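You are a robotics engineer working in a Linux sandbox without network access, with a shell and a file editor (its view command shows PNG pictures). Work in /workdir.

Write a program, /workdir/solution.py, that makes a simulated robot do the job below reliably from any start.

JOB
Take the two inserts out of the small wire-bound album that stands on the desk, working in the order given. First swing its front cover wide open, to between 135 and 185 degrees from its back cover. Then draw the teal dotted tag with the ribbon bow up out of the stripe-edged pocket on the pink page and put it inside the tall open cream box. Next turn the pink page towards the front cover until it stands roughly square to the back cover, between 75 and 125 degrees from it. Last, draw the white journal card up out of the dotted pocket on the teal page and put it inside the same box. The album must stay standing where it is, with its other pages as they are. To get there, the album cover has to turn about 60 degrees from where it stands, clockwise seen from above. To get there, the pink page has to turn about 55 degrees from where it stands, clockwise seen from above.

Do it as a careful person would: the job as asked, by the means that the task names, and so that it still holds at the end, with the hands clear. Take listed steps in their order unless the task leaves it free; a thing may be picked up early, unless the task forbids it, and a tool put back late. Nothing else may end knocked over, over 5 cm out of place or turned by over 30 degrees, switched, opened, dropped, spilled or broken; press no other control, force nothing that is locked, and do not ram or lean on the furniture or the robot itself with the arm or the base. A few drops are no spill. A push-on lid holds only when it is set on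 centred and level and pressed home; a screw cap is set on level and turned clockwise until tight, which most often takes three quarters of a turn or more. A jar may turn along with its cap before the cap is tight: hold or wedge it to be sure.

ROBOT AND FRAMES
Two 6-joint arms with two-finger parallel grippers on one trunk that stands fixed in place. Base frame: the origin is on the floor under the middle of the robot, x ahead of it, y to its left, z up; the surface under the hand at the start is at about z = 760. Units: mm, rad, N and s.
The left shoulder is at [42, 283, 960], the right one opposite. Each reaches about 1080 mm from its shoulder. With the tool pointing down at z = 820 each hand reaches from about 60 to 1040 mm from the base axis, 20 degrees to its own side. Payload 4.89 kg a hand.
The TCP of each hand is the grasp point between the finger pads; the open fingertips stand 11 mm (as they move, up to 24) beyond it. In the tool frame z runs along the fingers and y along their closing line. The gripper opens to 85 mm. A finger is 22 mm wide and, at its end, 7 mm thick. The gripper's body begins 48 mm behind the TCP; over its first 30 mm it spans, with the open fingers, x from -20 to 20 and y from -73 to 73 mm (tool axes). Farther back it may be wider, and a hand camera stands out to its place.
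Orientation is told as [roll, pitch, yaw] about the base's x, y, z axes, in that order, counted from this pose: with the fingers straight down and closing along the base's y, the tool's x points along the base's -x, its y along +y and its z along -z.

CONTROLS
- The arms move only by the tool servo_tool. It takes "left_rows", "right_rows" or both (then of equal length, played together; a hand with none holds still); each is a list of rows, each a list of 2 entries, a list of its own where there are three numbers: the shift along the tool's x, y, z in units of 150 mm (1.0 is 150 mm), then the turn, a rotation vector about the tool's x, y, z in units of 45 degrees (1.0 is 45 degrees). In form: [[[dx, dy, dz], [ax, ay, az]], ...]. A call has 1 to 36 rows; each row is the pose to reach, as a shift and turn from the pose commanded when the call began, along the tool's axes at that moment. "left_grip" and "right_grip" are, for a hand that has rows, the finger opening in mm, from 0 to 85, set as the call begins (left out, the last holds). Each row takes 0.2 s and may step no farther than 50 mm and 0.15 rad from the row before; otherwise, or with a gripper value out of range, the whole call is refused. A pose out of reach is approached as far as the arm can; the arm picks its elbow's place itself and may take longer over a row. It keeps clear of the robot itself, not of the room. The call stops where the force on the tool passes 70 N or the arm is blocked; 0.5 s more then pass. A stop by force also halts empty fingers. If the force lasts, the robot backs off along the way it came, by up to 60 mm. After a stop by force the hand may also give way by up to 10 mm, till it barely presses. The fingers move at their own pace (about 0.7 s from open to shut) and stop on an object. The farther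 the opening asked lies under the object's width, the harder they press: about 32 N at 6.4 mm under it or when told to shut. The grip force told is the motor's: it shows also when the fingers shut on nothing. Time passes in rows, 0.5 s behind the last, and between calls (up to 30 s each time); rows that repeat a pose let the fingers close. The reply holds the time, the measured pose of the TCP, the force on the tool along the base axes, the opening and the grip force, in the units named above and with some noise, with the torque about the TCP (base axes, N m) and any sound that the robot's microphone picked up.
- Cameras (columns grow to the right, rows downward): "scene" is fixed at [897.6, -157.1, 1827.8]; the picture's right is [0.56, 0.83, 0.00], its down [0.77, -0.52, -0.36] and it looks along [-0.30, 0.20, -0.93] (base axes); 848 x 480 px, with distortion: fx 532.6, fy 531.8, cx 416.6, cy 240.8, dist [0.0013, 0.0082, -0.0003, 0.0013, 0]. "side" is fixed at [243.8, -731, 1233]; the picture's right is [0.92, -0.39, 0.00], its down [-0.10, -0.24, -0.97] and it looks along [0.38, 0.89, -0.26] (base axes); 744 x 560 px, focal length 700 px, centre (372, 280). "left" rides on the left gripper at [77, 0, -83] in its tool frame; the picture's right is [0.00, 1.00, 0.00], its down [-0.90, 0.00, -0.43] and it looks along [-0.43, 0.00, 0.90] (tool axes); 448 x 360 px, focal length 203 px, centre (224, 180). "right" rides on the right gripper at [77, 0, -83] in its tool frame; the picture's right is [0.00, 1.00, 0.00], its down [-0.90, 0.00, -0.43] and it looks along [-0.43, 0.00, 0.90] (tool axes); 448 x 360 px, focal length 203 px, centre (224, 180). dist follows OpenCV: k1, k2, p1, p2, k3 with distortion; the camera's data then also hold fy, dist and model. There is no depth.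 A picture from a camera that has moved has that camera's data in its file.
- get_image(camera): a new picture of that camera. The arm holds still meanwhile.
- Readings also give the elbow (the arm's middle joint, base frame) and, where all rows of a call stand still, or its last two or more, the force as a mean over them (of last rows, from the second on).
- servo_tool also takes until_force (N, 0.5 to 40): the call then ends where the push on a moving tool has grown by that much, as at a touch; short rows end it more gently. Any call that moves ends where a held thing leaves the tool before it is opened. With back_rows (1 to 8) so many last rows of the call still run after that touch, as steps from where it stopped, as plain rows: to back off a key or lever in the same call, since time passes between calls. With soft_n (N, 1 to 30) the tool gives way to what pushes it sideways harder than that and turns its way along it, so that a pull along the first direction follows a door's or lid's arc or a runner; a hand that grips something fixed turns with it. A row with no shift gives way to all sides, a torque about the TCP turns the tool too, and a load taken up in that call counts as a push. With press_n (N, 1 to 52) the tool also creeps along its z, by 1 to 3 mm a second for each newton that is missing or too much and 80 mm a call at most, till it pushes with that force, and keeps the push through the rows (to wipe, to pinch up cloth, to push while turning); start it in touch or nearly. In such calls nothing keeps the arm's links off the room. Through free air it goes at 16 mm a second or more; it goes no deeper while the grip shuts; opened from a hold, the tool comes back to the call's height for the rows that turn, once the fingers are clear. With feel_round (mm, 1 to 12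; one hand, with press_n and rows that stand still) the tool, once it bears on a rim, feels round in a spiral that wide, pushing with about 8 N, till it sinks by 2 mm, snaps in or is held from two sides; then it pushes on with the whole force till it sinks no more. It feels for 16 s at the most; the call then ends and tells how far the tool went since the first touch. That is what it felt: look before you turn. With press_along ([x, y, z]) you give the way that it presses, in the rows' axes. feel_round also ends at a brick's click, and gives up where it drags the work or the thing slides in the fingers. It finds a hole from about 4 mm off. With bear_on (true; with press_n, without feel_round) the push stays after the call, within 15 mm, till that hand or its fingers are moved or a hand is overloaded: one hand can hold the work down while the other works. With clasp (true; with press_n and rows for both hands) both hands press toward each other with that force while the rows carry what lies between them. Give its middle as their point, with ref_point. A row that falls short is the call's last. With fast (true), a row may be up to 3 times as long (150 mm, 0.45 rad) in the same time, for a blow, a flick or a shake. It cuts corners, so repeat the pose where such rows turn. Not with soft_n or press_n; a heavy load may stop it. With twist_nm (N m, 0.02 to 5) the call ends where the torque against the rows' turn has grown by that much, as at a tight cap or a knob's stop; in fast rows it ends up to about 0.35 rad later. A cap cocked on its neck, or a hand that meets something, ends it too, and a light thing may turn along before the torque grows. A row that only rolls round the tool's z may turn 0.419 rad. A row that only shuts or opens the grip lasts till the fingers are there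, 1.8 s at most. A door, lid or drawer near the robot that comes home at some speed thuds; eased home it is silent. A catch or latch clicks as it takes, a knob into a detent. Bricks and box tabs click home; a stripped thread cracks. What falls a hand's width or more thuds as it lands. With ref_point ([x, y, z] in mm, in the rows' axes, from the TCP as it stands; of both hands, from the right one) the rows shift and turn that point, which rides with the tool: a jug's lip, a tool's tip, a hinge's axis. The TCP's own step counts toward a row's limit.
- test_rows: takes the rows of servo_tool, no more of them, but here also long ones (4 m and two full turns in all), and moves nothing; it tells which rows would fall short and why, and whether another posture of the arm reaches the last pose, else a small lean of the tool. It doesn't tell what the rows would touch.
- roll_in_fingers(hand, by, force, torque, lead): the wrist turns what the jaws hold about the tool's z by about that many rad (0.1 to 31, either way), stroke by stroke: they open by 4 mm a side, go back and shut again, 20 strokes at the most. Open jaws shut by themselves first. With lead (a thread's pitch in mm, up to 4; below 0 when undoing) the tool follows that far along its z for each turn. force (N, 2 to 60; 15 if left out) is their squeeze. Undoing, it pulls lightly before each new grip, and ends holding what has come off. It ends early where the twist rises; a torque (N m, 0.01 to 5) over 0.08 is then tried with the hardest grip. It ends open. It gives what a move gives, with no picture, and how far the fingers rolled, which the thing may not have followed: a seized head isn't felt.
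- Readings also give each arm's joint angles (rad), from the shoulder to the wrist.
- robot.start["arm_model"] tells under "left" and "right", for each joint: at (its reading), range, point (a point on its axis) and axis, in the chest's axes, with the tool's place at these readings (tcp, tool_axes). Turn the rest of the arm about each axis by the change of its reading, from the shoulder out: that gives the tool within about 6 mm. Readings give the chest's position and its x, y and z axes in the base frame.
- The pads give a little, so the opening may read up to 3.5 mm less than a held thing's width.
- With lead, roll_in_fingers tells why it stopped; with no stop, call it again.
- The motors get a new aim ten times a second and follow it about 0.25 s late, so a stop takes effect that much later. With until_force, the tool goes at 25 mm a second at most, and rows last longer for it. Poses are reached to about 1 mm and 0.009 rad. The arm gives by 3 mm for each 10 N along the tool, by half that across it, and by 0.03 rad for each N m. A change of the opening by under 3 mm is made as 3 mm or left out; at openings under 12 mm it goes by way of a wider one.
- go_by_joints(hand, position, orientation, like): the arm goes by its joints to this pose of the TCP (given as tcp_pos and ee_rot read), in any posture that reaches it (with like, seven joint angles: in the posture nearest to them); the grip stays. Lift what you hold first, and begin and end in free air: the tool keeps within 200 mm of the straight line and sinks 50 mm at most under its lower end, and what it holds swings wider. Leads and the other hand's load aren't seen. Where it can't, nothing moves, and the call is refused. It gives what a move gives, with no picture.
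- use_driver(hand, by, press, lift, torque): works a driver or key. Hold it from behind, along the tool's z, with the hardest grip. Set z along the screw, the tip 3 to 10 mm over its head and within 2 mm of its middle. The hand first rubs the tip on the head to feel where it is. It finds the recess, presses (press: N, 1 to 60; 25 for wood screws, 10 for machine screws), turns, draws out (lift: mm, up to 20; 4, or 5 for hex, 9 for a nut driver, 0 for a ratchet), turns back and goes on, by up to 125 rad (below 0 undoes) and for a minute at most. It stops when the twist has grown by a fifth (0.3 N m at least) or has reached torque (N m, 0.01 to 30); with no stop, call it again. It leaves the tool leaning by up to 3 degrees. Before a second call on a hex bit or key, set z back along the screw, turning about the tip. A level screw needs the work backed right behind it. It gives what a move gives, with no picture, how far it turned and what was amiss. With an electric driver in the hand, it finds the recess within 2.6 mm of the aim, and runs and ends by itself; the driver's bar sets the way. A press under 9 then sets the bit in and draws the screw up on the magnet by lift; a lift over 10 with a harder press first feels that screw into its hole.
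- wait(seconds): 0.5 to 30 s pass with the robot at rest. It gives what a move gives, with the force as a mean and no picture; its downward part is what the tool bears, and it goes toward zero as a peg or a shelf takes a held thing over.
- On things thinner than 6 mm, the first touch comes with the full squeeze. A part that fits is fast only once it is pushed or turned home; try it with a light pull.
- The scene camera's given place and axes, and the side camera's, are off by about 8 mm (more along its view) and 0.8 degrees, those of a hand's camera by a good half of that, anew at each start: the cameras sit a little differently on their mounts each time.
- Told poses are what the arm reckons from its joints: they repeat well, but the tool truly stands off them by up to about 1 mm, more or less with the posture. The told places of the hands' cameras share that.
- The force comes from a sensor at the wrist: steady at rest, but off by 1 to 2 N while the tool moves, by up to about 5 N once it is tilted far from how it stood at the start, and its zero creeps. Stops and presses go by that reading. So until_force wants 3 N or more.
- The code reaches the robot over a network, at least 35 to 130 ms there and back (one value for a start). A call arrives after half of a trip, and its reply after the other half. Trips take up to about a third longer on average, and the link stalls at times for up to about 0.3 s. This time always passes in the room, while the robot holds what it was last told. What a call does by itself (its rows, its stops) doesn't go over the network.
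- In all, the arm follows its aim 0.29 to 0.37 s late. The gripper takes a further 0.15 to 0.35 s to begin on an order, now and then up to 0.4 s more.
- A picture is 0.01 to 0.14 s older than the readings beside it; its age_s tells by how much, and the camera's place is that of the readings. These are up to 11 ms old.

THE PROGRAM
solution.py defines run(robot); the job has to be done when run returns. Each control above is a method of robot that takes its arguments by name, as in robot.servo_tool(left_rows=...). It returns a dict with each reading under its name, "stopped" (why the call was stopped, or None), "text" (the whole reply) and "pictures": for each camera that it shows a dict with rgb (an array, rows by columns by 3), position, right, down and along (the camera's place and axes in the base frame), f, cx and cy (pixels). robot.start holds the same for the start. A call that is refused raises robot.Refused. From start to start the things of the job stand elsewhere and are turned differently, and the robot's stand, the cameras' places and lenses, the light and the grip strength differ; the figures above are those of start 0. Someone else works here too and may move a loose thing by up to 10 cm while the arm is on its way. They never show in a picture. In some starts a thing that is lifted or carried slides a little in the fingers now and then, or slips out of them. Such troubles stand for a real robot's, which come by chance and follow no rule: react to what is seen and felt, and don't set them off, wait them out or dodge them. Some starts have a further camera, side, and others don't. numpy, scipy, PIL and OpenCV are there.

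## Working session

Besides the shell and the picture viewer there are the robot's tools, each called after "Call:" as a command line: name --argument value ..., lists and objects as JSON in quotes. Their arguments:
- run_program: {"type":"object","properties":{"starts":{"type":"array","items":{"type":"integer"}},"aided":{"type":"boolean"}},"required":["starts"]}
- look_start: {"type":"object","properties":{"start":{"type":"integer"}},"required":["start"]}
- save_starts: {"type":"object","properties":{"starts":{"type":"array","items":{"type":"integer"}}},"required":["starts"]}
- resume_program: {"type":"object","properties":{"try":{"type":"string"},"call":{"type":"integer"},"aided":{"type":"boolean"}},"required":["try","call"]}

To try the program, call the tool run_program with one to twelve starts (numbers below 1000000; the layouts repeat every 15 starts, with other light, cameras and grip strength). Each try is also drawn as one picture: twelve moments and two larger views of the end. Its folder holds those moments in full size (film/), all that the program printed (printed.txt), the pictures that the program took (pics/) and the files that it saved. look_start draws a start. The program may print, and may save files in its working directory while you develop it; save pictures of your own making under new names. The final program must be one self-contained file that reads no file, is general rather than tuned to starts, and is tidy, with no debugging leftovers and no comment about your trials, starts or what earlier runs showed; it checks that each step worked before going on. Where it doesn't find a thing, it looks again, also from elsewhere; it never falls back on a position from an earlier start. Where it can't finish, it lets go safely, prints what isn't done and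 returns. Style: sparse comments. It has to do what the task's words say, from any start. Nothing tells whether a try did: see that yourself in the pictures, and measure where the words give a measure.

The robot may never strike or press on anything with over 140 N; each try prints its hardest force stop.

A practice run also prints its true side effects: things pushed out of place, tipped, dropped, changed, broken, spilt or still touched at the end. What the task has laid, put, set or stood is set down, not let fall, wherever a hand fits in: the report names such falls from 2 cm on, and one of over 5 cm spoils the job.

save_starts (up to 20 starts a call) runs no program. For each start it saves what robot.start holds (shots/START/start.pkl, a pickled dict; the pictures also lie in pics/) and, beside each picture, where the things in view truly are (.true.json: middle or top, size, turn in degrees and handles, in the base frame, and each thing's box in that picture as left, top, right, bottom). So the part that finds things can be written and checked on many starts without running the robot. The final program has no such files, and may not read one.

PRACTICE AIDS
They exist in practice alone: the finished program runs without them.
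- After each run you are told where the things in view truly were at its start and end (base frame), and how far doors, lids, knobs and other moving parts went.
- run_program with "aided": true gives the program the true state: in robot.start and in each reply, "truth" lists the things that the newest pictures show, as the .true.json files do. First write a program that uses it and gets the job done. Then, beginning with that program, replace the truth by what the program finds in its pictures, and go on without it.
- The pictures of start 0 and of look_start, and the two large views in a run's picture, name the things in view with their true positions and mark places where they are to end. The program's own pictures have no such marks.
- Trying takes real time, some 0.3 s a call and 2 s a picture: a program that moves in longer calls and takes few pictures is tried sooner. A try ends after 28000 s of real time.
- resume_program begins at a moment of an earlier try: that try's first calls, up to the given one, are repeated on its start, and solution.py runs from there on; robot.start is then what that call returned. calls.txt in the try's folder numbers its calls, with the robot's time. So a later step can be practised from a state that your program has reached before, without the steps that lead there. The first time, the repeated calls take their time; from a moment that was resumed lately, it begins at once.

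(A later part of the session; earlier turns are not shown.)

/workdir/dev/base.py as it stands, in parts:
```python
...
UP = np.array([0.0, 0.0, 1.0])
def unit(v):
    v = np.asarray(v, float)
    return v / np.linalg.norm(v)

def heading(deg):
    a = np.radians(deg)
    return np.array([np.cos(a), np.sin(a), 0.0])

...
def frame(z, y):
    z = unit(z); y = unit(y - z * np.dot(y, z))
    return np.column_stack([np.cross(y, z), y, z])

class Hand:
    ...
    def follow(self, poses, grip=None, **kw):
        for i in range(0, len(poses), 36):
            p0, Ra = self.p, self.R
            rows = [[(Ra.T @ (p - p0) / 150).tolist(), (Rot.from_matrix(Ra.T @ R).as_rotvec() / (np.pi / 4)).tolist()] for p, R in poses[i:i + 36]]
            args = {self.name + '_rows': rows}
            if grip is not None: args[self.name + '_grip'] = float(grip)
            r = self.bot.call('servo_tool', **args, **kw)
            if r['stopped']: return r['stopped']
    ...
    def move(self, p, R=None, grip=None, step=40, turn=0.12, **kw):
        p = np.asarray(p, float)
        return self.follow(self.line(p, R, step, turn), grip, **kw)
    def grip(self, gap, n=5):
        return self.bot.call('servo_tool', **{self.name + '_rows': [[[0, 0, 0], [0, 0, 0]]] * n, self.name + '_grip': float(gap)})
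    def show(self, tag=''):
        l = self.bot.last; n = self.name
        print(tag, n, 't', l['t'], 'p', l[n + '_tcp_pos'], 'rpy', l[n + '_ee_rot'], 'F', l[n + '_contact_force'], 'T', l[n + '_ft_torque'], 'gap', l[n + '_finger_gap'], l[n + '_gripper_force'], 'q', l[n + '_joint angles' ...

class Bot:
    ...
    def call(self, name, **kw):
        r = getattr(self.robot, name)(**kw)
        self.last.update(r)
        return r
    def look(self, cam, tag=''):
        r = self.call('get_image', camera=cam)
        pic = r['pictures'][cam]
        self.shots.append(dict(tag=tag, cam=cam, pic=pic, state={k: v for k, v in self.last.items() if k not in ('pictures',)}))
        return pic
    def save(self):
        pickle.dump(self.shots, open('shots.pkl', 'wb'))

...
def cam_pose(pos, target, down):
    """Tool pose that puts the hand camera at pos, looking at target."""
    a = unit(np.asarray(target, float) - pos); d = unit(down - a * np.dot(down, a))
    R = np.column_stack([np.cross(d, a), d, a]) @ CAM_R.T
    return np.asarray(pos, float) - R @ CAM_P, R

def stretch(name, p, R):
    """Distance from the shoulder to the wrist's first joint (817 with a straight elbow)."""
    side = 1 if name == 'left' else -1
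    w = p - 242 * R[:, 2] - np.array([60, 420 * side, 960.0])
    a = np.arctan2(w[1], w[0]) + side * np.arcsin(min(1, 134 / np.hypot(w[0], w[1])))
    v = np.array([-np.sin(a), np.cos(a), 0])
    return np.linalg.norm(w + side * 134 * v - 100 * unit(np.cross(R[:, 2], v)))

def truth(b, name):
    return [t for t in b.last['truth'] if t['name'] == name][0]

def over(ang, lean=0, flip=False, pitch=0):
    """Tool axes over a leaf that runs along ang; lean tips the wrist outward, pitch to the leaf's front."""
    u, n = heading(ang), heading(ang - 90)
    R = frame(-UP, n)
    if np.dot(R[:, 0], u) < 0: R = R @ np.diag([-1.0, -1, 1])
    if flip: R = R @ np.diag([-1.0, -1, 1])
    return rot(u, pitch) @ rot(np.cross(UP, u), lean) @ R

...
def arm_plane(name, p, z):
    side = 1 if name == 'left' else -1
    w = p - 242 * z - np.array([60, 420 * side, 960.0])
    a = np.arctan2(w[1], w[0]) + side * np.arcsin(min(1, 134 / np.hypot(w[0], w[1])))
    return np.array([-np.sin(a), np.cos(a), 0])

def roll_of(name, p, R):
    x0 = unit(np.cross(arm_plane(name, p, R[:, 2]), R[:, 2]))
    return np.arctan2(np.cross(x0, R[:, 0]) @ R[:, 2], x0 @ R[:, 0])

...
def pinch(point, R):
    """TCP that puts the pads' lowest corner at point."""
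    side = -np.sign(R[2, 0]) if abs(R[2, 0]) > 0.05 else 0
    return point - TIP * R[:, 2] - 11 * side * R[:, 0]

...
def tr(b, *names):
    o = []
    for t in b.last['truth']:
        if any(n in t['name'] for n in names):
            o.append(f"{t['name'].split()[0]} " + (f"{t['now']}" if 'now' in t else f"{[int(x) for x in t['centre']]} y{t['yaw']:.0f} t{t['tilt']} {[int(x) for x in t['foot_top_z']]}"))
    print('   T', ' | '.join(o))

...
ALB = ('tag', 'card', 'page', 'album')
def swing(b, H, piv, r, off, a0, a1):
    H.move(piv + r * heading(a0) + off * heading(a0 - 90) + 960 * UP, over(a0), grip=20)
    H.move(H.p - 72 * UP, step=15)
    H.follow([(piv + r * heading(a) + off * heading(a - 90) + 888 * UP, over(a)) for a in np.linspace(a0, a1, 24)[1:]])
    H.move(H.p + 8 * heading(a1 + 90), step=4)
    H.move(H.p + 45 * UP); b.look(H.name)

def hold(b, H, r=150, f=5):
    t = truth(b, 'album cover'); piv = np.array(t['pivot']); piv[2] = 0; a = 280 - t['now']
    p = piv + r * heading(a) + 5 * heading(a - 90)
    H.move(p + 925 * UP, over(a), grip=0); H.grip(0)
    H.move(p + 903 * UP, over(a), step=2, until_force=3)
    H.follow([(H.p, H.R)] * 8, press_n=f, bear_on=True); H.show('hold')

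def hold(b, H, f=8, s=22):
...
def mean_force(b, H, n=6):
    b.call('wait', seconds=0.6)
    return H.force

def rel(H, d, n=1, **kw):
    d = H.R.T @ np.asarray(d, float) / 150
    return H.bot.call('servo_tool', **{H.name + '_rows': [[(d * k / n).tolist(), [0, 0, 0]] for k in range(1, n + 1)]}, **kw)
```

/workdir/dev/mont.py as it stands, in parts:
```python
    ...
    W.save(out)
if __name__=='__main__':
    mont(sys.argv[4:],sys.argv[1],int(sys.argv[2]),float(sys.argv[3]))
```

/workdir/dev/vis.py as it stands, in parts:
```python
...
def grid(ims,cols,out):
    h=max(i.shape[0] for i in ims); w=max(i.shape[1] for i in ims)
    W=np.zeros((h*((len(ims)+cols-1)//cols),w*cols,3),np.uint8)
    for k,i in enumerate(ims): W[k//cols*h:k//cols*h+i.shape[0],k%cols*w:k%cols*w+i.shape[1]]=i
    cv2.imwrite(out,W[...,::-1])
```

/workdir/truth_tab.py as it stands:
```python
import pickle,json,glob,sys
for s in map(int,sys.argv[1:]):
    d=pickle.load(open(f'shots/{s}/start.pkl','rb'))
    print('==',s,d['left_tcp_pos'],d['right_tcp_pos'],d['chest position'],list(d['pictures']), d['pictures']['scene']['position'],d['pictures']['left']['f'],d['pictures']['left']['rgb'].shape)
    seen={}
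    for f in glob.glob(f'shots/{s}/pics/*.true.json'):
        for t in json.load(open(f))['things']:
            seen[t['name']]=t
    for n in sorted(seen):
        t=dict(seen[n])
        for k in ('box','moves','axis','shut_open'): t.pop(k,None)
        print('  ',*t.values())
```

```bash
cd /workdir; cat > dev/t3.py <<'E'
import sys; sys.path.insert(0,'/workdir/dev')
from base import *
def w1(name,p,R):
    side = 1 if name == 'left' else -1
    w = p - 242 * R[:, 2] - np.array([60, 420 * side, 960.0])
    v=arm_plane(name,p,R[:,2])
    return w + side * 134 * v - 100 * unit(np.cross(R[:, 2], v))
for what,s,ang,lift in (('card',159,273.4,55),('tag',80,235.3,100)):
  print(what)
  for piv in [(878,80),(878,130),(878,180),(928,80),(928,130),(928,180),(978,80),(978,130),(978,180)]:
    piv=np.array([*piv,0.])
    pt=piv+s*heading(ang)+886*UP
    row=[]
    for lean in (20,30,40,50,55,60,65,70,80):
        for yaw in np.arange(0,60,0.5):
            R=over(ang-yaw,lean,True)
            if max(stretch('right',pinch(pt+h*UP,R),R) for h in (0,lift))<809: break
        row.append(f'{lean}:{yaw}(z{960+w1("right",pinch(pt,R),R)[2]:.0f})')
    print(piv[:2],*row)
E
python3 dev/t3.py; for s in 0 1 2 3 4 5 6 7 8 9 10 11 12 13 14; do python3 truth_tab.py $s | grep -E "photo box|album cover" | tr '\n' ' '; echo; done
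```

```text
card
[878.  80.] 20:0.0(z1136) 30:0.0(z1119) 40:0.0(z1097) 50:0.0(z1071) 55:0.0(z1056) 60:0.0(z1042) 65:0.0(z1028) 70:0.0(z1015) 80:0.0(z999)
[878. 130.] 20:2.0(z1133) 30:0.0(z1116) 40:0.0(z1092) 50:0.0(z1064) 55:0.0(z1048) 60:0.0(z1032) 65:0.0(z1015) 70:0.0(z999) 80:0.0(z976)
[878. 180.] 20:16.0(z1122) 30:1.0(z1112) 40:0.0(z1087) 50:0.0(z1057) 55:0.0(z1040) 60:0.0(z1022) 65:0.0(z1003) 70:0.0(z983) 80:0.0(z944)
[928.  80.] 20:26.0(z1121) 30:9.5(z1110) 40:3.0(z1093) 50:0.0(z1071) 55:0.0(z1056) 60:0.0(z1042) 65:0.0(z1027) 70:0.0(z1014) 80:0.0(z998)
[928. 130.] 20:44.5(z1111) 30:16.0(z1101) 40:7.0(z1082) 50:2.0(z1060) 55:0.5(z1047) 60:0.0(z1032) 65:0.0(z1016) 70:0.0(z1000) 80:0.0(z976)
[928. 180.] 20:59.5(z1106) 30:26.0(z1090) 40:12.0(z1071) 50:5.5(z1046) 55:3.5(z1032) 60:2.0(z1016) 65:0.5(z1002) 70:0.0(z984) 80:0.0(z946)
[978.  80.] 20:59.5(z1108) 30:37.0(z1086) 40:21.0(z1068) 50:14.0(z1042) 55:11.5(z1028) 60:10.0(z1012) 65:8.5(z996) 70:7.5(z979) 80:6.5(z945)
[978. 130.] 20:59.5(z1107) 30:53.0(z1076) 40:27.0(z1057) 50:17.5(z1030) 55:14.5(z1014) 60:12.5(z996) 65:11.0(z976) 70:10.0(z954) 80:21.0(z856)
[978. 180.] 20:59.5(z1106) 30:59.5(z1073) 40:36.5(z1046) 50:23.5(z1016) 55:19.5(z999) 60:17.5(z977) 65:16.0(z954) 70:16.5(z923) 80:28.0(z849)
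tag
[878.  80.] 20:0.0(z1112) 30:0.0(z1081) 40:0.0(z1043) 50:0.0(z1000) 55:0.0(z976) 60:0.0(z951) 65:0.0(z925) 70:0.0(z899) 80:0.0(z846)
[878. 130.] 20:0.0(z1111) 30:0.0(z1079) 40:0.0(z1041) 50:0.0(z998) 55:0.0(z974) 60:0.0(z949) 65:0.0(z923) 70:0.0(z897) 80:0.0(z846)
[878. 180.] 20:0.0(z1110) 30:0.0(z1078) 40:0.0(z1040) 50:0.0(z996) 55:0.0(z972) 60:0.0(z947) 65:0.0(z922) 70:0.0(z896) 80:0.0(z845)
[928.  80.] 20:0.0(z1112) 30:0.0(z1081) 40:0.0(z1044) 50:0.0(z1000) 55:0.0(z976) 60:0.0(z951) 65:0.0(z925) 70:0.0(z899) 80:0.0(z846)
[928. 130.] 20:15.0(z1107) 30:0.0(z1080) 40:0.0(z1042) 50:0.0(z998) 55:0.0(z974) 60:0.0(z949) 65:0.0(z924) 70:0.0(z898) 80:0.0(z846)
[928. 180.] 20:59.5(z1110) 30:0.0(z1078) 40:0.0(z1040) 50:0.0(z996) 55:0.0(z972) 60:0.0(z948) 65:0.0(z922) 70:0.0(z897) 80:0.0(z845)
[978.  80.] 20:59.5(z1108) 30:0.0(z1082) 40:0.0(z1044) 50:0.0(z1001) 55:0.0(z977) 60:0.0(z952) 65:0.0(z926) 70:0.0(z899) 80:0.0(z846)
[978. 130.] 20:59.5(z1109) 30:12.5(z1075) 40:0.0(z1042) 50:0.0(z999) 55:0.0(z975) 60:0.0(z950) 65:0.0(z924) 70:0.0(z898) 80:0.0(z846)
[978. 180.] 20:59.5(z1109) 30:59.5(z1077) 40:0.0(z1041) 50:0.0(z997) 55:0.0(z973) 60:0.0(z948) 65:0.0(z923) 70:0.0(z897) 80:0.0(z846)
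   album cover [826.0, 135.0, 822.0] [[733.0, 135.0, 865.0]] [928.0, 130.0, 822.0] 100.0    photo box [521.0, -136.0, 848.0] [210.0, 140.0, 176.0] 136.0 0 [760.0, 936.0] 
   album cover [826.0, 135.0, 822.0] [[733.0, 135.0, 865.0]] [928.0, 130.0, 822.0] 100.0    photo box [504.0, -192.0, 848.0] [210.0, 140.0, 176.0] 113.0 0 [760.0, 936.0] 
   album cover [826.0, 135.0, 822.0] [[733.0, 135.0, 865.0]] [928.0, 130.0, 822.0] 100.0    photo box [518.0, -291.0, 848.0] [210.0, 140.0, 176.0] 124.0 0 [760.0, 936.0] 
   album cover [776.0, 135.0, 822.0] [[683.0, 135.0, 865.0]] [878.0, 130.0, 822.0] 100.0    photo box [626.0, -67.0, 848.0] [210.0, 140.0, 176.0] 155.0 0 [760.0, 936.0] 
   album cover [826.0, 85.0, 822.0] [[733.0, 85.0, 865.0]] [928.0, 80.0, 822.0] 100.0    photo box [582.0, -358.0, 848.0] [210.0, 140.0, 176.0] 38.0 0 [760.0, 936.0] 
   album cover [826.0, 135.0, 822.0] [[733.0, 135.0, 865.0]] [928.0, 130.0, 822.0] 100.0    photo box [521.0, -288.0, 848.0] [210.0, 140.0, 176.0] 85.0 0 [760.0, 936.0] 
   album cover [826.0, 185.0, 822.0] [[733.0, 185.0, 865.0]] [928.0, 180.0, 822.0] 100.0    photo box [574.0, -240.0, 848.0] [210.0, 140.0, 176.0] -4.0 0 [760.0, 936.0] 
   album cover [776.0, 135.0, 822.0] [[683.0, 135.0, 865.0]] [878.0, 130.0, 822.0] 100.0    photo box [461.0, -75.0, 848.0] [210.0, 140.0, 176.0] 89.0 0 [760.0, 936.0] 
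   album cover [776.0, 185.0, 822.0] [[683.0, 185.0, 865.0]] [878.0, 180.0, 822.0] 100.0    photo box [640.0, -17.0, 848.0] [210.0, 140.0, 176.0] -49.0 0 [760.0, 936.0] 
   album cover [776.0, 85.0, 822.0] [[683.0, 85.0, 865.0]] [878.0, 80.0, 822.0] 100.0    photo box [534.0, -546.0, 848.0] [210.0, 140.0, 176.0] 120.0 0 [760.0, 936.0] 
   album cover [876.0, 135.0, 822.0] [[783.0, 135.0, 865.0]] [978.0, 130.0, 822.0] 100.0    photo box [557.0, -216.0, 848.0] [210.0, 140.0, 176.0] 68.0 0 [760.0, 936.0] 
   album cover [826.0, 135.0, 822.0] [[733.0, 135.0, 865.0]] [928.0, 130.0, 822.0] 100.0    photo box [566.0, -188.0, 848.0] [210.0, 140.0, 176.0] 115.0 0 [760.0, 936.0] 
   album cover [826.0, 135.0, 822.0] [[733.0, 135.0, 865.0]] [928.0, 130.0, 822.0] 100.0    photo box [520.0, -195.0, 848.0] [210.0, 140.0, 176.0] 138.0 0 [760.0, 936.0] 
   album cover [876.0, 135.0, 822.0] [[783.0, 135.0, 865.0]] [978.0, 130.0, 822.0] 100.0    photo box [563.0, -116.0, 848.0] [210.0, 140.0, 176.0] 82.0 0 [760.0, 936.0] 
   album cover [876.0, 135.0, 822.0] [[783.0, 135.0, 865.0]] [978.0, 130.0, 822.0] 100.0    photo box [540.0, -432.0, 848.0] [210.0, 140.0, 176.0] 95.0 0 [760.0, 936.0] 
```

```bash
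cd /workdir; cat > dev/b2.py <<'E'
def null(b, H, nn, f0):
    for i in range(3):
        f = (mean_force(b, H) - f0) @ nn
        print('null', f.round(2))
        if abs(f) < 0.6: break
        rel(H, np.clip(f / 1.2, -2, 2) * nn)

def corners(H, piv, ang, n, s, z):
    return np.array([H.R.T @ (piv + a * heading(ang) + n * heading(ang - 90) + h * UP - H.p) for a in s for h in z])

def place(b, H, pts, end):
    t = truth(b, 'photo box'); c = np.array(t['centre']); c[2] = 0
    c = c + end * 42 * heading(t['yaw'])
    r0 = roll_of('right', H.p, H.R)
    opts = [frame(-UP, heading(t['yaw'] + k)) for k in (45, 135, 225, 315)]
    R = min((R for R in opts if abs(roll_of('right', c + 900 * UP, R)) < 2.7), key=lambda R: abs(roll_of('right', c + 900 * UP, R) - r0))
    w = pts @ R.T
    mid = (w.max(0) + w.min(0)) / 2; mid[2] = 0
    low = w[:, 2].min()
    p = c - mid
    H.move(np.array([*(H.p[:2] + (p - H.p)[:2] * 0.2), max(H.p[2], 985 - low)]))
    H.move(p + (985 - low) * UP, R); b.look('right', 'overbox'); tr(b, *ALB, 'box')
    H.move(p + (955 - low) * UP, R)
    s = H.move(p + (772 - low) * UP, R, step=6, until_force=4); H.show('low')
    if not s: H.move(p + (758 - low) * UP, R, step=1.5, until_force=3); H.show('floor')
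    print('foot', H.p[2] + low)
    H.grip(16); b.look('right', 'rel'); tr(b, *ALB, 'box')
    H.move(H.p + 200 * UP, step=20); b.look('right', 'out'); tr(b, *ALB, 'box')

def view(b, H, pos, target, down, tag, grip=None):
    p, R = cam_pose(np.asarray(pos, float), np.asarray(target, float), down)
    print(tag, p.round(), 'stretch', round(stretch(H.name, p, R)), 'roll', round(roll_of(H.name, p, R), 2))
    H.move(p, R, grip=grip); b.look(H.name, tag)

def pivot(b):
    piv = np.array(truth(b, 'album cover')['pivot']); piv[2] = 0
    return piv

def survey(b):
    H = b.right
    b.look('right', 'start'); b.look('scene', 'start')
    b.left.move(np.array([520, 330, 1150.0]))
    view(b, H, [480, -330, 1300], [560, -330, 760], heading(0), 'w0')
    view(b, H, [560, -120, 1280], [720, -40, 760], heading(20), 'w1')
    piv = pivot(b)
    view(b, H, piv + 230 * heading(215) + 1120 * UP, piv + 50 * heading(215) + 820 * UP, heading(35), 'a0')
    view(b, H, piv + 190 * heading(205) + 1110 * UP, piv + 70 * heading(215) + 820 * UP, heading(-55), 'a1')
    view(b, H, piv + 130 * heading(222) + 1100 * UP, piv + 100 * heading(220) + 820 * UP, heading(-120), 'a2')

def take_tag(b):
    H = b.right; piv = pivot(b)
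    ang = 280 - truth(b, 'pink page')['now'] + 0.4; u, nn = heading(ang), heading(ang - 90)
    R = over(ang, 40, True)
    p = pinch(piv + 80 * u + 5.3 * nn + 887.5 * UP, R)
    H.move(p + 90 * UP + 70 * u, R, grip=16); b.look('right', 'tag0')
    H.move(p + 35 * UP + 20 * u, R); b.look('right', 'tag1')
    H.move(p + 22 * UP, R)
    H.move(p, R, step=3, until_force=3); print('err', (H.p - p).round(1))
    f0 = mean_force(b, H)
    H.grip(0); H.show('shut'); null(b, H, nn, f0)
    pts = corners(H, piv, ang, 5.3, (27, 97), (776, 897))
    p, R = H.p, H.R
    for h in (5, 40, 110):
        H.move(p + h * UP, R, step=5); print(h, (mean_force(b, H) - f0).round(1), H.gap)
    b.look('right', 'tagup'); tr(b, *ALB)
    return pts

def take_card(b, lean=55, pitch=0, z=886.7, s=158):
    H = b.right; piv = pivot(b)
    ang = 273.4; u, nn = heading(ang), heading(ang - 90)
    pt = piv + s * u + 0 * nn + z * UP
    for yaw in np.arange(0, 30, 0.5):
        R = over(ang - yaw, lean, True, pitch)
        if max(stretch('right', pinch(pt + h * UP, R), R) for h in (0, 60)) < 809: break
    print('yaw', yaw)
    p = pinch(pt, R)
    H.move(p + 90 * UP + 40 * heading(210), R, grip=12); b.look('right', 'card0')
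    H.move(p + 30 * UP, R); b.look('right', 'card1')
    H.move(p + 12 * UP, R)
    H.move(p, R, step=1.5, until_force=3); print('err', (H.p - p).round(1), b.last['stopped'])
    f0 = mean_force(b, H); b.look('right', 'card2')
    H.grip(0); H.show('shut'); null(b, H, nn, f0); tr(b, *ALB)
    pts = corners(H, piv, ang, 0, (90, 168), (806, 890))
    p, R = H.p, H.R
    for h in (3, 10, 20, 30, 40, 50, 62):
        H.move(p + h * UP, R, step=3); f = mean_force(b, H) - f0; print(h, f.round(1), H.gap)
        if f[2] < -5: return None
    b.look('right', 'cardup'); tr(b, *ALB)
    return pts

def turn_pink(b):
    H = b.right; piv = pivot(b); a0 = 280 - truth(b, 'pink page')['now']; a1 = 280 - 97; r = 150
    def pose(a, z):
        R = over(a, 25, True)
        return pinch(piv + r * heading(a) + z * UP, R), R
    H.move(*pose(a0, 950), grip=24); b.look('right', 'pink0')
    H.move(*pose(a0, 868), step=8)
    H.follow([pose(a, 868) for a in np.linspace(a0, a1 - 3, 24)[1:]])
    H.move(H.p + 9 * heading(a1 + 90), step=4)
    H.move(H.p + 70 * UP); b.look('right', 'pink1'); tr(b, *ALB)
E
cat > dev/e11.py <<'E'
def run(robot):
    b = Bot(robot)
    L, H = b.left, b.right
    survey(b)
    piv = pivot(b)
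    H.move(H.p + 150 * heading(240) + 50 * UP)
    swing(b, L, piv, 150, 5, 180, 180 - 51); tr(b, *ALB)
    hold(b, L, 12); tr(b, *ALB)
    view(b, H, piv + 200 * heading(205) + 1100 * UP, piv + 90 * heading(205) + 820 * UP, heading(-130), 'b0')
    place(b, H, take_tag(b), -1)
    turn_pink(b)
    view(b, H, piv + 200 * heading(225) + 1100 * UP, piv + 90 * heading(215) + 820 * UP, heading(-110), 'b1')
    pts = take_card(b)
    if pts is not None:
        place(b, H, pts, 1)
        L.move(L.p + 10 * UP, step=2); L.move(L.p + 100 * UP + 60 * heading(160))
        view(b, H, piv + 190 * heading(205) + 1110 * UP, piv + 70 * heading(205) + 820 * UP, heading(-120), 'c0')
        b.look('scene', 'end'); tr(b, *ALB, 'box')
    b.save()
E
cat dev/base.py dev/b2.py dev/e11.py > solution.py
```

```text
(no output)
```

Call:
run_program --starts '[10]' --aided true

```text
start 10: the program ran to its end; ended at 151 s after 105 calls; force stops 0; side effects: dotted tag was let fall 4 cm into its place; picture: runs/014_start10/film.png
truly, at the start (base frame, mm): album cover middle [876.0, 135.0, 822.0], turned to 100.0 degrees (shut 0.0, open 194.0); dotted tag middle [940.0, 80.0, 840.0], turned -125.0 degrees; photo box middle [557.0, -216.0, 848.0], turned 68.0 degrees; pink page middle [925.0, 55.0, 820.0], turned to 45.0 degrees (shut 0.0, open 186.0); journal card middle [987.0, 1.0, 848.0], turned -86.0 degrees
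truly, at the end (base frame, mm): album cover middle [912.0, 208.0, 822.0], turned to 148.2 degrees (shut 0.0, open 194.0); dotted tag middle [530.0, -209.0, 798.0], turned -171.0 degrees; photo box middle [559.0, -212.0, 848.0], turned 67.0 degrees; pink page middle [899.0, 82.0, 820.0], turned to 68.7 degrees (shut 0.0, open 186.0); journal card middle [985.0, 2.0, 848.0], turned -87.0 degrees; scrapbook album middle [994.0, 38.0, 822.0], turned -90.0 degrees; teal page middle [985.0, 31.0, 823.0], turned to 7.4 degrees (shut 0.0, open 182.0); gold dotted page middle [995.0, 33.0, 826.0], turned to 2.9 degrees (shut 0.0, open 178.0); scrapbook layout middle [1105.0, -85.0, 913.0], turned -90.0 degrees; metal table lamp middle [1000.0, 434.0, 1081.0], turned -90.0 degrees; pencil middle [1200.0, 80.0, 1194.0], turned -84.0 degrees; lamp button middle [976.0, 393.0, 789.0], slid to -0.0 (shut 0.0, open 4.0); yellow drawer middle [1271.0, 173.0, 1009.0], slid to 0.0 (shut 0.0, open 240.0); eraser middle [1210.0, 240.0, 1196.0], turned -70.0 degrees; purple drawer middle [1271.0, 173.0, 908.0], slid to 0.0 (shut 0.0, open 240.0); teal drawer middle [1271.0, 173.0, 1109.0], slid to 0.0 (shut 0.0, open 240.0)
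truly, parts that move: album cover turns from 0 (shut) to 194 (open) degrees: 100 at the start, 100 to 148.5 on the way, 148.2 at the end; pink page turns from 0 (shut) to 186 (open) degrees: 45 at the start, 45 to 68.7 on the way, 68.7 at the end; teal page turns from 0 (shut) to 182 (open) degrees: 6.8 at the start, 6.7 to 7.4 on the way, 7.4 at the end; gold dotted page turns from 0 (shut) to 178 (open) degrees: 3.2 at the start, 2.9 to 3.2 on the way, 2.9 at the end; clips drawer slides from 0 (shut) to 240 (open) mm: -0 at the start, -0 to -0 on the way, -0 at the end; gold drawer slides from 0 (shut) to 240 (open) mm: 0 at the start, 0 to 0 on the way, 0 at the end; twine drawer slides from 0 (shut) to 240 (open) mm: 0 at the start, 0 to 0 on the way, 0 at the end; yellow drawer slides from 0 (shut) to 240 (open) mm: 0 at the start, 0 to 0 on the way, 0 at the end
1] gap 2.3 32.9 stop
foot 767.9544590225764
   T album 148.3 | dotted [528, -213, 798] y-170 t90 [764, 833] | photo [557, -216, 848] y68 t0 [760, 936] | pink 46.1 | journal [987, 1, 848] y-86 t0 [806, 890] | scrapbook [994, 38, 822] y-90 t0 [760, 885] | gold 3.0 | teal 6.7
   T album 148.3 | dotted [528, -213, 798] y-170 t90 [764, 833] | photo [557, -216, 848] y68 t0 [760, 936] | pink 46.1 | journal [987, 1, 848] y-86 t0 [806, 890] | scrapbook [994, 38, 822] y-90 t0 [760, 885] | gold 3.0 | teal 6.7
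ROLL 3.0487163170885405
ROLL 3.0493360820459476
   T album 148.3 | dotted [528, -213, 798] y-170 t90 [764, 833] | pink 68.7 | journal [987, 1, 848] y-86 t0 [806, 890] | scrapbook [994, 38, 822] y-90 t0 [760, 885] | gold 3.0 | teal 6.7
b1 [851.  -9. 988.] stretch 674 roll 2.22
yaw 14.5
err [0.4 0.4 0. ] None
shut r t 107.5 p [984.7, -41.5, 909.5] F [0.6, -1.5, 0.9] gap 1.6 31.3 
null 0.5
   T album 148.2 | dotted [528, -213, 798] y-170 t90 [764, 833] | pink 68.7 | journal [986, 1, 848] y-87 t0 [806, 890] | scrapbook [994, 38, 822] y-90 t0 [760, 885] | teal 7.2 | gold 3.0
3 [ 0.2 -0.1 -0.9] 1.6
10 [-0.4  0.4 -0.7] 1.6
20 [ 0.4  0.5 -0.2] 0.0
30 [ 0.2 -0.1 -0.3] 0.0
40 [-0.3  0.5 -0.6] 0.0
50 [ 0.   0.  -0.3] 0.0
62 [ 0.1  0.3 -0.4] 0.0
   T album 148.2 | dotted [528, -213, 798] y-170 t90 [764, 833] | pink 68.7 | journal [985, 2, 848] y-87 t0 [806, 890] | scrapbook [994, 38, 822] y-90 t0 [760, 885] | gold 3.0 | teal 7.4
   T album 148.2 | dotted [528, -213, 798] y-170 t90 [764, 833] | photo [557, -216, 848] y68 t0 [760, 936] | pink 68.7 | journal [986, 2, 848] y-87 t0 [806, 890] | scrapbook [994, 38, 822] y-90 t0 [760, 885] | gold 3.0 | teal 7.4
low r t 140.1 p [570.1, -149.2, 903.3] F [-0.6, -0.2, 0.1] gap 0.0 31.0 stop
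foot 779.3667287832923
   T album 148.2 | dotted [530, -209, 798] y-171 t90 [764, 833] | photo [559, -212, 848] y67 t0 [760, 936] | pink 68.7 | journal [986, 2, 848] y-87 t0 [806, 890] | scrapbook [994, 38, 822] y-90 t0 [760, 885] | gold 2.9 | teal 7.4
   T album 148.2 | dotted [530, -209, 798] y-171 t90 [764, 833] | photo [559, -212, 848] y67 t0 [760, 936] | pink 68.7 | journal [986, 2, 848] y-87 t0 [806, 890] | scrapbook [994, 38, 822] y-90 t0 [760, 885] | gold 2.9 | teal 7.4
c0 [ 829.   38. 1000.] stretch 659 roll 2.43
   T album 148.2 | dotted [530, -209, 798] y-171 t90 [764, 833] | photo [559, -212, 848] y67 t0 [760, 936] | pink 68.7 | journal [985, 2, 848] y-87 t0 [806, 890] | scrapbook [994, 38, 822] y-90 t0 [760, 885] | teal 7.4 | gold 2.9
```

```bash
cd /workdir; head -32 runs/014_start10/printed.txt | cut -c1-260; sed -n 60,90p runs/014_start10/calls.txt | tr '\n' ';'; cat > dev/shots.py <<'E'
import sys,pickle; sys.path.insert(0,'/workdir/dev')
from vis import *
def show(run,tags=None,cols=4,scale=1.0,out='/workdir/pics/m.png'):
    S=pickle.load(open(f'/workdir/runs/{run}/shots.pkl','rb')); ims=[]
    for s in S:
        if s['cam']=='scene' and not tags: continue
        if tags and s['tag'] not in tags: continue
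        im=cv2.resize(s['pic']['rgb'],None,fx=scale,fy=scale,interpolation=cv2.INTER_CUBIC)
        cv2.putText(im,s['cam'][0]+' '+s['tag'],(4,14),0,0.5,(0,255,0)); ims.append(im)
    grid(ims,cols,out)
if __name__=='__main__':
    show(sys.argv[1],sys.argv[4:] or None,int(sys.argv[2]),float(sys.argv[3]))
E
python3 dev/shots.py 014_start10 5 0.9
```

```text
w0 [ 529. -330. 1198.] stretch 662 roll -0.08
w1 [ 622.  -94. 1189.] stretch 740 roll -0.05
a0 [ 859.   47. 1045.] stretch 853 roll -0.23
REACH 853.4995854843944
a1 [ 863.   35. 1014.] stretch 781 roll 1.2
a2 [872.  23. 989.] stretch 741 roll 2.43
   T album 148.5 | dotted [939, 80, 840] y-124 t0 [776, 904] | pink 45.1 | journal [986, 1, 848] y-86 t0 [806, 890] | scrapbook [994, 38, 822] y-90 t0 [760, 885] | teal 6.8 | gold 3.1 | blank [838, -390, 764] y-87 t0 [763, 764]
hold roll 2.5663054020251215 784.758989456986
touch l t 36.0 p [981.7, 115.5, 907.1] F [-0.8, 0.3, 1.2] gap 0.0 31.2 stop
[-0.12049245  0.36177153 -0.87831988]
hold l t 38.3 p [981.6, 115.6, 906.6] F [-2.0, 1.8, 12.0] gap 0.0 30.8 
   T album 148.5 | dotted [939, 80, 840] y-124 t0 [776, 904] | pink 45.1 | journal [986, 1, 848] y-86 t0 [806, 890] | scrapbook [994, 38, 822] y-90 t0 [760, 885] | gold 3.1 | teal 6.8
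b0 [814.  37. 988.] stretch 639 roll 2.63
err [ 0.4 -1.  -0.4]
shut r t 50.9 p [923.9, 60.8, 912.2] F [1.7, -0.9, 1.6] gap 3.1 34.6 
null -0.99
null -0.33
5 [0.3 0.6 0.1] 2.3
40 [ 0.3  0.3 -0.6] 2.3
110 [ 0.2  0.4 -0.8] 2.3
   T album 148.4 | dotted [937, 80, 945] y-125 t1 [881, 1010] | pink 46.0 | journal [987, 1, 848] y-86 t0 [806, 890] | scrapbook [994, 38, 822] y-90 t0 [760, 885] | gold 3.0 | teal 6.7
   T album 148.4 | dotted [544, -257, 1054] y-67 t40 [982, 1126] | photo [557, -216, 848] y68 t0 [760, 936] | pink 46.0 | journal [987, 1, 848] y-86 t0 [806, 890] | scrapbook [994, 38, 822] y-90 t0 [760, 885] | gold 3.0 | teal 6.7
low r t 78.1 p [530.6, -226.4, 914.6] F [-0.6, 0.0, 0.5] gap 2.3 33.1 
floor r t 79.7 p [531.2, -227.1, 910.4] F [-0.4, 0.0, 0.1] gap 2.3 32.9 stop
foot 767.9544590225764
   T album 148.3 | dotted [528, -213, 798] y-170 t90 [764, 833] | photo [557, -216, 848] y68 t0 [760, 936] | pink 46.1 | journal [987, 1, 848] y-86 t0 [806, 890] | scrapbook [994, 38, 822] y-90 t0 [760, 885] | gold 3.0 | teal 6.7
   T album 148.3 | dotted [528, -213, 798] y-170 t90 [764, 833] | photo [557, -216, 848] y68 t0 [760, 936] | pink 46.1 | journal [987, 1, 848] y-86 t0 [806, 890] | scrapbook [994, 38, 822] y-90 t0 [760, 885] | gold 3.0 | teal 6.7
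ROLL 3.0487163170885405
ROLL 3.0493360820459476
   T album 148.3 | dotted [528, -213, 798] y-170 t90 [764, 833] | pink 68.7 | journal [987, 1, 848] y-86 t0 [806, 890] | scrapbook [994, 38, 822] y-90 t0 [760, 885] | gold 3.0 | teal 6.7
b1 [851.  -9. 988.] stretch 674 roll 2.22
yaw 14.5
60 90.6 s servo_tool;61 93.6 s servo_tool;62 94.9 s servo_tool;63 96.0 s servo_tool;64 96.0 s get_image;65 98.3 s servo_tool;66 98.4 s get_image;67 99.8 s servo_tool;68 99.8 s get_image;69 101.0 s servo_tool;70 101.0 s get_image;71 101.9 s servo_tool;72 104.2 s servo_tool;73 105.3 s wait;74 105.4 s get_image;75 107.5 s servo_tool;76 108.6 s wait;77 109.5 s servo_tool;78 110.7 s wait;79 111.9 s servo_tool;80 113.1 s wait;81 114.3 s servo_tool;82 115.5 s wait;83 116.9 s servo_tool;84 118.1 s wait;85 119.6 s servo_tool;86 120.7 s wait;87 122.2 s servo_tool;88 123.4 s wait;89 125.1 s servo_tool;90 126.3 s wait;
```

View /workdir/pics/m.png

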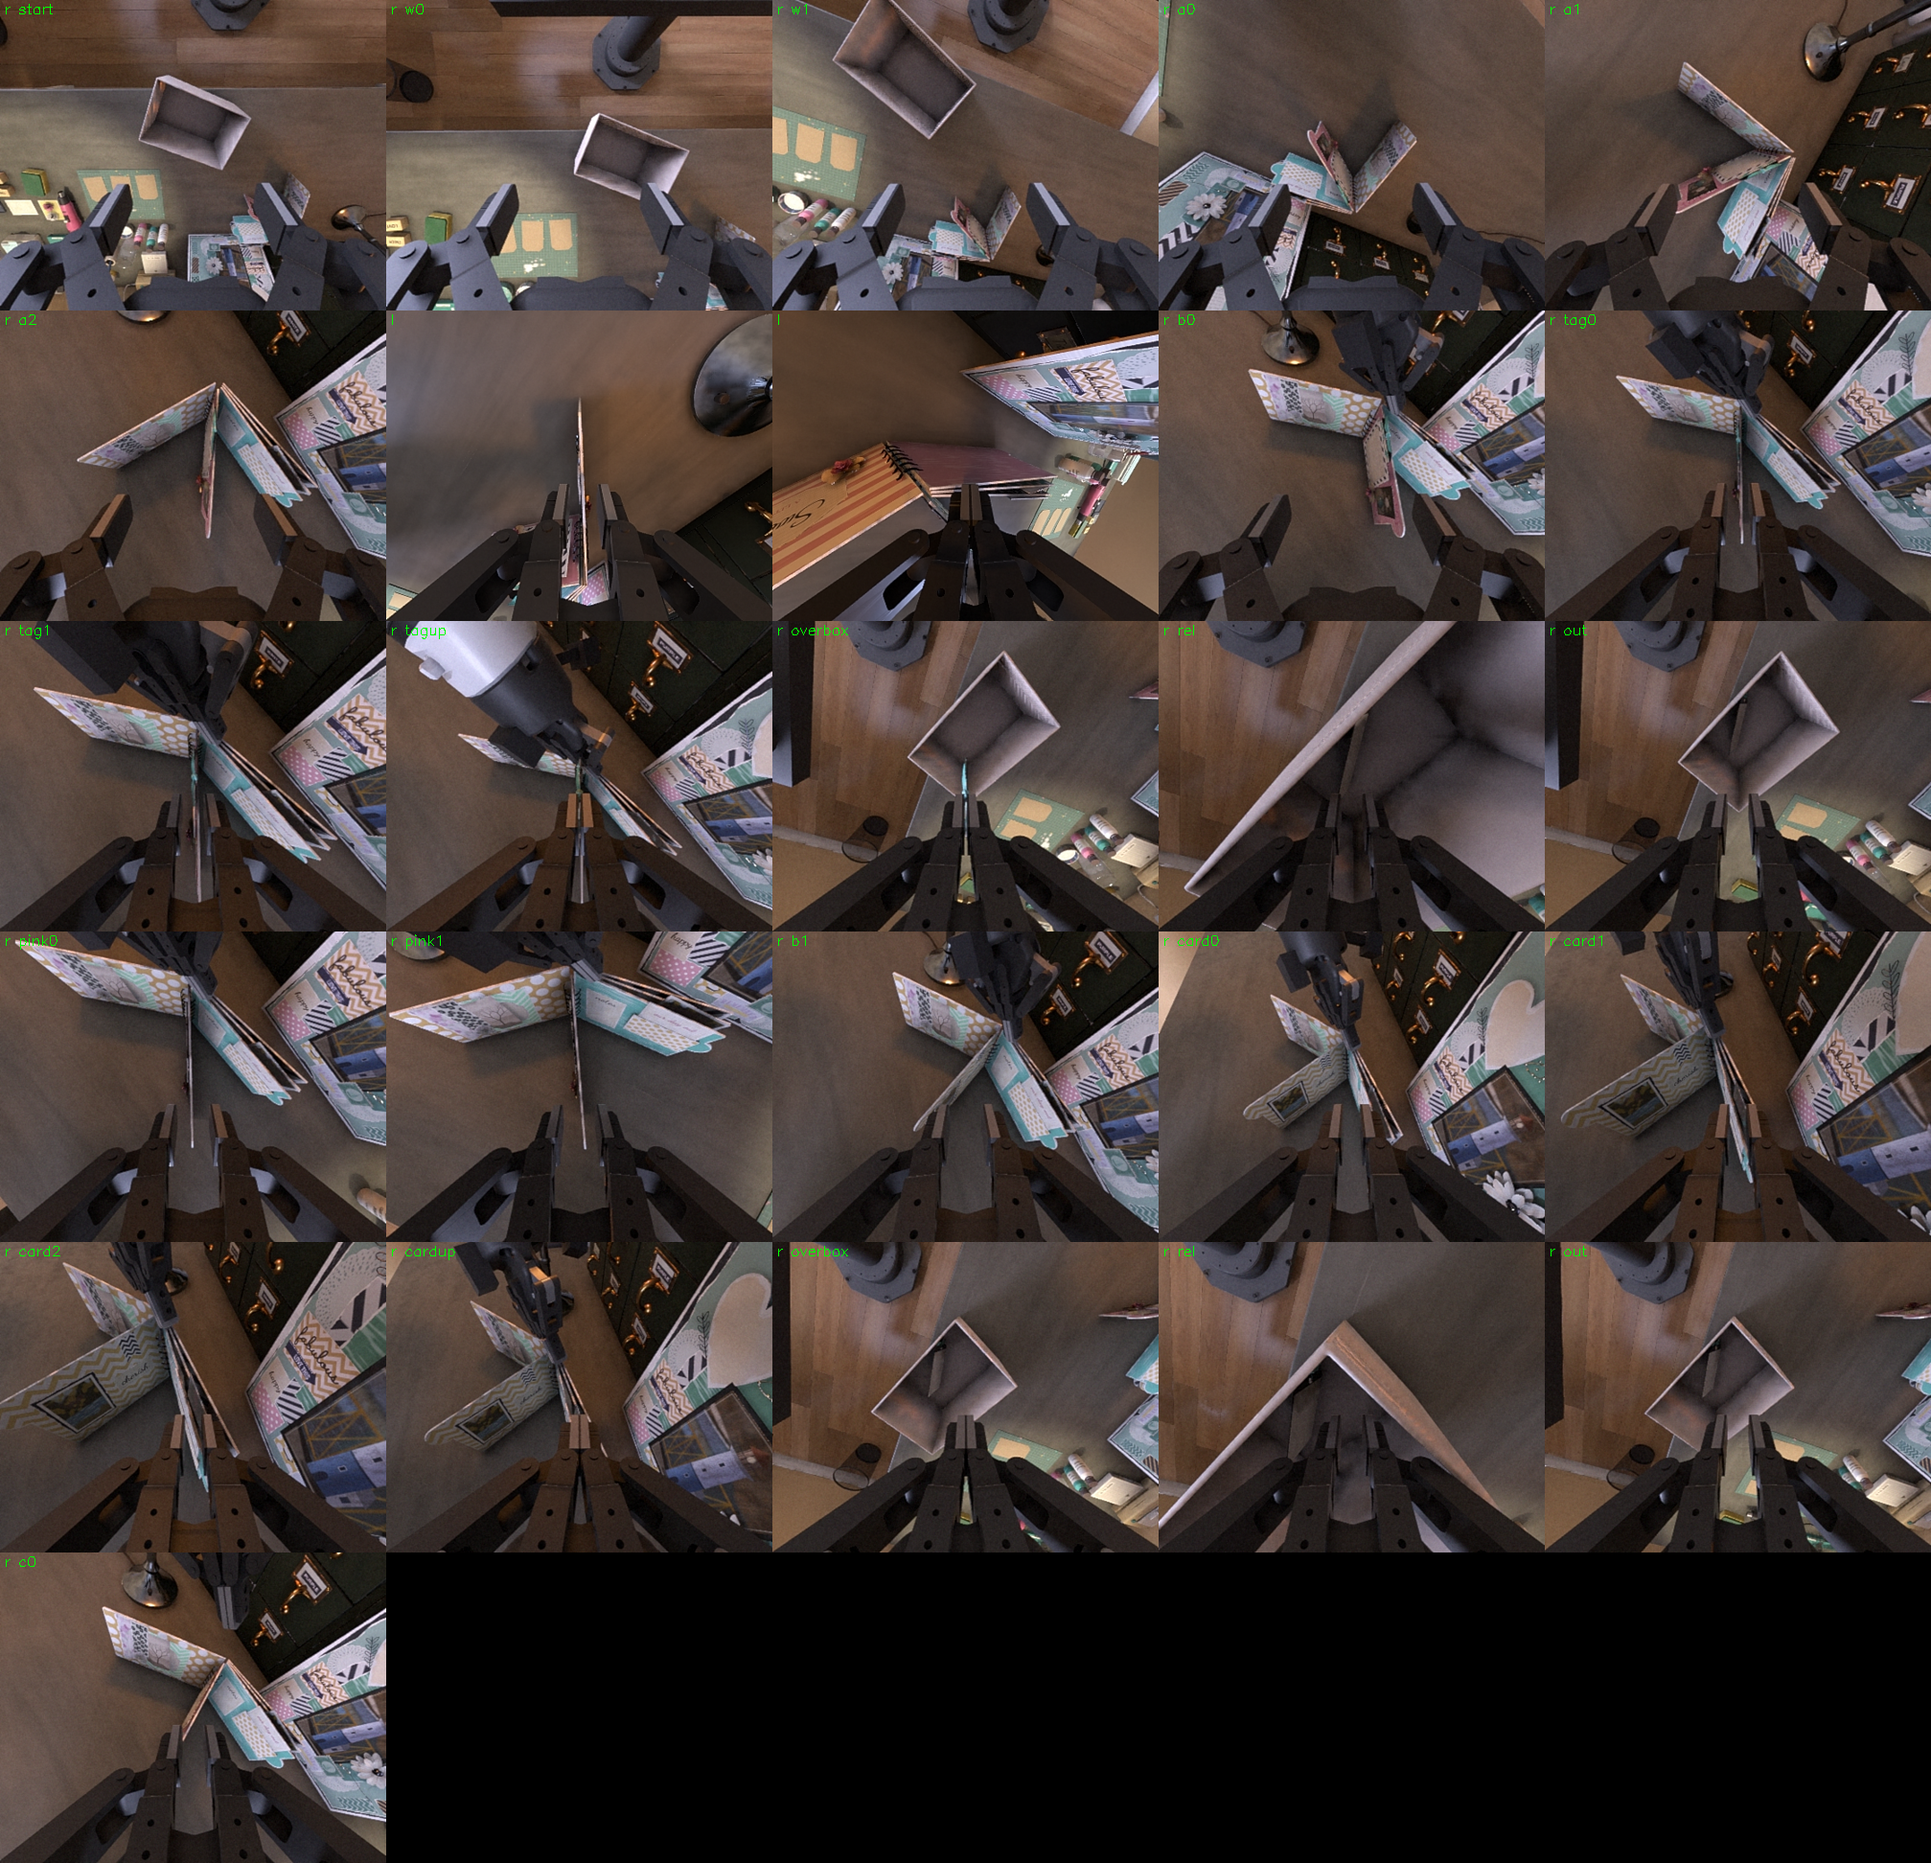

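```bash
cd /workdir; cat > dev/e12.py <<'E'
def attempt(b, lean, pitch, yaw, z=886.7, s=158, hs=(3, 10, 20, 30), dwell=3):
    H = b.right; piv = pivot(b)
    b.look('right'); t = truth(b, 'journal card')
    ang = 280.2 - truth(b, 'teal page')['now']; u, nn = heading(ang), heading(ang - 90)
    pt = piv + s * u + z * UP
    R = over(ang - yaw, lean, True, pitch); p = pinch(pt, R)
    print('== lean', lean, 'pitch', pitch, 'yaw', yaw, 'stretch', stretch('right', p, R).round(), stretch('right', p + 60 * UP, R).round())
    H.move(H.p + 15 * UP, grip=12); H.move(p + 15 * UP, R)
    H.move(p, R, step=2, until_force=3); print('err', (H.p - p).round(1), b.last['stopped'])
    f0 = mean_force(b, H)
    H.grip(0)
    for i in range(dwell):
        b.call('wait', seconds=5); print('wait', H.gap, (H.force - f0).round(1))
    p, R = H.p, H.R
    for h in hs:
        r = H.move(p + h * UP, R, step=3); f = mean_force(b, H) - f0; print(h, f.round(1), H.gap, r)
        if f[2] < -5 or H.gap < 0.3: break
    b.look('right'); tr(b, 'card', 'teal', 'gold', 'scrapbook album')
    H.move(p, R, step=3, until_force=4); H.grip(12)

def run(robot):
    b = Bot(robot)
    attempt(b, 55, 0, 14.5)
    attempt(b, 55, 0, 14.5, dwell=0)
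    attempt(b, 50, 18, 0, dwell=1)
    attempt(b, 55, 8, 8, dwell=1)
E
cat dev/base.py dev/b2.py dev/e12.py > solution.py
```

```text
(no output)
```

Call:
resume_program --try "014_start10" --call 71 --aided true

```text
start 10: the program ran to its end; ended at 213 s after 69 calls; force stops 0; side effects: album is still touched; album gold is still touched; album teal is still touched; dotted tag was let fall 4 cm into its place; picture: runs/015_start10/film.png
truly, at the start (base frame, mm): album cover middle [876.0, 135.0, 822.0], turned to 100.0 degrees (shut 0.0, open 194.0); dotted tag middle [940.0, 80.0, 840.0], turned -125.0 degrees; photo box middle [557.0, -216.0, 848.0], turned 68.0 degrees; pink page middle [925.0, 55.0, 820.0], turned to 45.0 degrees (shut 0.0, open 186.0); journal card middle [987.0, 1.0, 848.0], turned -86.0 degrees
truly, at the end (base frame, mm): album cover middle [912.0, 208.0, 822.0], turned to 148.2 degrees (shut 0.0, open 194.0); dotted tag middle [528.0, -213.0, 798.0], turned -170.0 degrees; photo box middle [557.0, -216.0, 848.0], turned 68.0 degrees; pink page middle [899.0, 82.0, 820.0], turned to 68.7 degrees (shut 0.0, open 186.0); journal card middle [980.0, 1.0, 848.0], turned -90.0 degrees; scrapbook album middle [994.0, 38.0, 822.0], turned -90.0 degrees; teal page middle [981.0, 31.0, 823.0], turned to 9.8 degrees (shut 0.0, open 182.0); gold dotted page middle [995.0, 33.0, 826.0], turned to 3.0 degrees (shut 0.0, open 178.0); scrapbook layout middle [1105.0, -85.0, 913.0], turned -90.0 degrees; purple drawer middle [1271.0, 173.0, 908.0], slid to 0.0 (shut 0.0, open 240.0); twine drawer middle [1271.0, 10.0, 908.0], slid to 0.0 (shut 0.0, open 240.0); lamp button middle [976.0, 393.0, 789.0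], slid to -0.0 (shut 0.0, open 4.0); white drawer middle [1271.0, 173.0, 808.0], slid to 0.0 (shut 0.0, open 240.0); lid middle [1046.0, -340.0, 856.0], turned -112.0 degrees; yellow drawer middle [1271.0, 173.0, 1009.0], slid to 0.0 (shut 0.0, open 240.0); clips drawer middle [1271.0, 10.0, 1009.0], slid to -0.0 (shut 0.0, open 240.0)
truly, parts that move: album cover turns from 0 (shut) to 194 (open) degrees: 100 at the start, 100 to 148.5 on the way, 148.2 at the end; pink page turns from 0 (shut) to 186 (open) degrees: 45 at the start, 45 to 68.7 on the way, 68.7 at the end; teal page turns from 0 (shut) to 182 (open) degrees: 6.8 at the start, 6.7 to 10 on the way, 9.8 at the end; gold dotted page turns from 0 (shut) to 178 (open) degrees: 3.2 at the start, 3 to 3.2 on the way, 3 at the end; clips drawer slides from 0 (shut) to 240 (open) mm: -0 at the start, -0 to -0 on the way, -0 at the end; gold drawer slides from 0 (shut) to 240 (open) mm: 0 at the start, 0 to 0 on the way, 0 at the end; twine drawer slides from 0 (shut) to 240 (open) mm: 0 at the start, 0 to 0 on the way, 0 at the end; yellow drawer slides from 0 (shut) to 240 (open) mm: 0 at the start, 0 to 0 on the way, 0 at the end
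== lean 55 pitch 0 yaw 14.5 stretch 803.0 809.0
err [ 0.3 -0.9 -0.7] None
wait 1.6 [-0.3  0.2  0.8]
wait 1.6 [-0.1  0.2  0.6]
wait 1.6 [-0.1  0.   0.7]
3 [ 0.2  0.1 -0.8] 1.6 None
10 [ 0.7  0.  -1. ] 1.6 None
20 [ 0.2  0.8 -0.4] 0.0 stopped in row 4 (right hand): the held thing left the tool; the commanded pose is now the measured one
   T journal [986, 2, 848] y-87 t0 [806, 890] | scrapbook [994, 38, 822] y-90 t0 [760, 885] | gold 3.0 | teal 7.4
== lean 55 pitch 0 yaw 14.5 stretch 799.0 806.0
err [ 0.9 -0.1 -0.6] None
3 [-1.   0.3 -0.3] 1.6 None
10 [-0.7  1.  -0.6] 1.6 None
20 [ 0.1  0.1 -0.8] 0.0 stopped in row 4 (right hand): the held thing left the tool; the commanded pose is now the measured one
   T journal [983, 2, 848] y-87 t0 [806, 890] | scrapbook [994, 38, 822] y-90 t0 [760, 885] | gold 3.0 | teal 8.2
== lean 50 pitch 18 yaw 0 stretch 794.0 801.0
err [0.2 0.2 0. ] None
wait 1.6 [ 0.1 -0.2  0.8]
3 [ 0.1 -0.2 -0.9] 1.6 None
10 [-0.3 -0.1 -0.1] 1.3 None
20 [-0.4 -0.2 -0.4] 1.3 None
30 [ 0.  -0.3 -0.5] 0.0 stopped in row 4 (right hand): the held thing left the tool; the commanded pose is now the measured one
   T journal [982, 0, 848] y-88 t0 [806, 890] | scrapbook [994, 38, 822] y-90 t0 [760, 885] | gold 3.0 | teal 8.8
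== lean 55 pitch 8 yaw 8 stretch 792.0 798.0
err [-0.8  0.4  0.6] None
wait 1.6 [0.6 0.2 0.6]
3 [-0.1  0.4 -0.1] 1.6 None
10 [0.  0.3 0.1] 1.6 None
20 [-0.6  0.7  0.1] 1.6 None
30 [ 0.6  0.6 -0.5] 1.6 None
   T journal [979, -1, 877] y-90 t1 [834, 920] | scrapbook [994, 38, 822] y-90 t0 [760, 885] | gold 3.0 | teal 10.0
```

```bash
cd /workdir; python3 - <<'E'
s=open('dev/e12.py').read()
s=s[:s.index('def run')]+'''def run(robot):
    b = Bot(robot); b.look('right')
    attempt(b, 55, 0, 14.5, dwell=0, hs=(3,10,20,30,40))
    attempt(b, 55, 0, 14.5, dwell=0, hs=(3,10,20,30,40))
    attempt(b, 50, 18, 0, dwell=0, hs=(3,10,20,30,40))
    attempt(b, 55, 0, 0, dwell=0, hs=(3,10,20,30,40))
'''
open('dev/e12.py','w').write(s)
E
cat dev/base.py dev/b2.py dev/e12.py > solution.py
```

```text
(no output)
```

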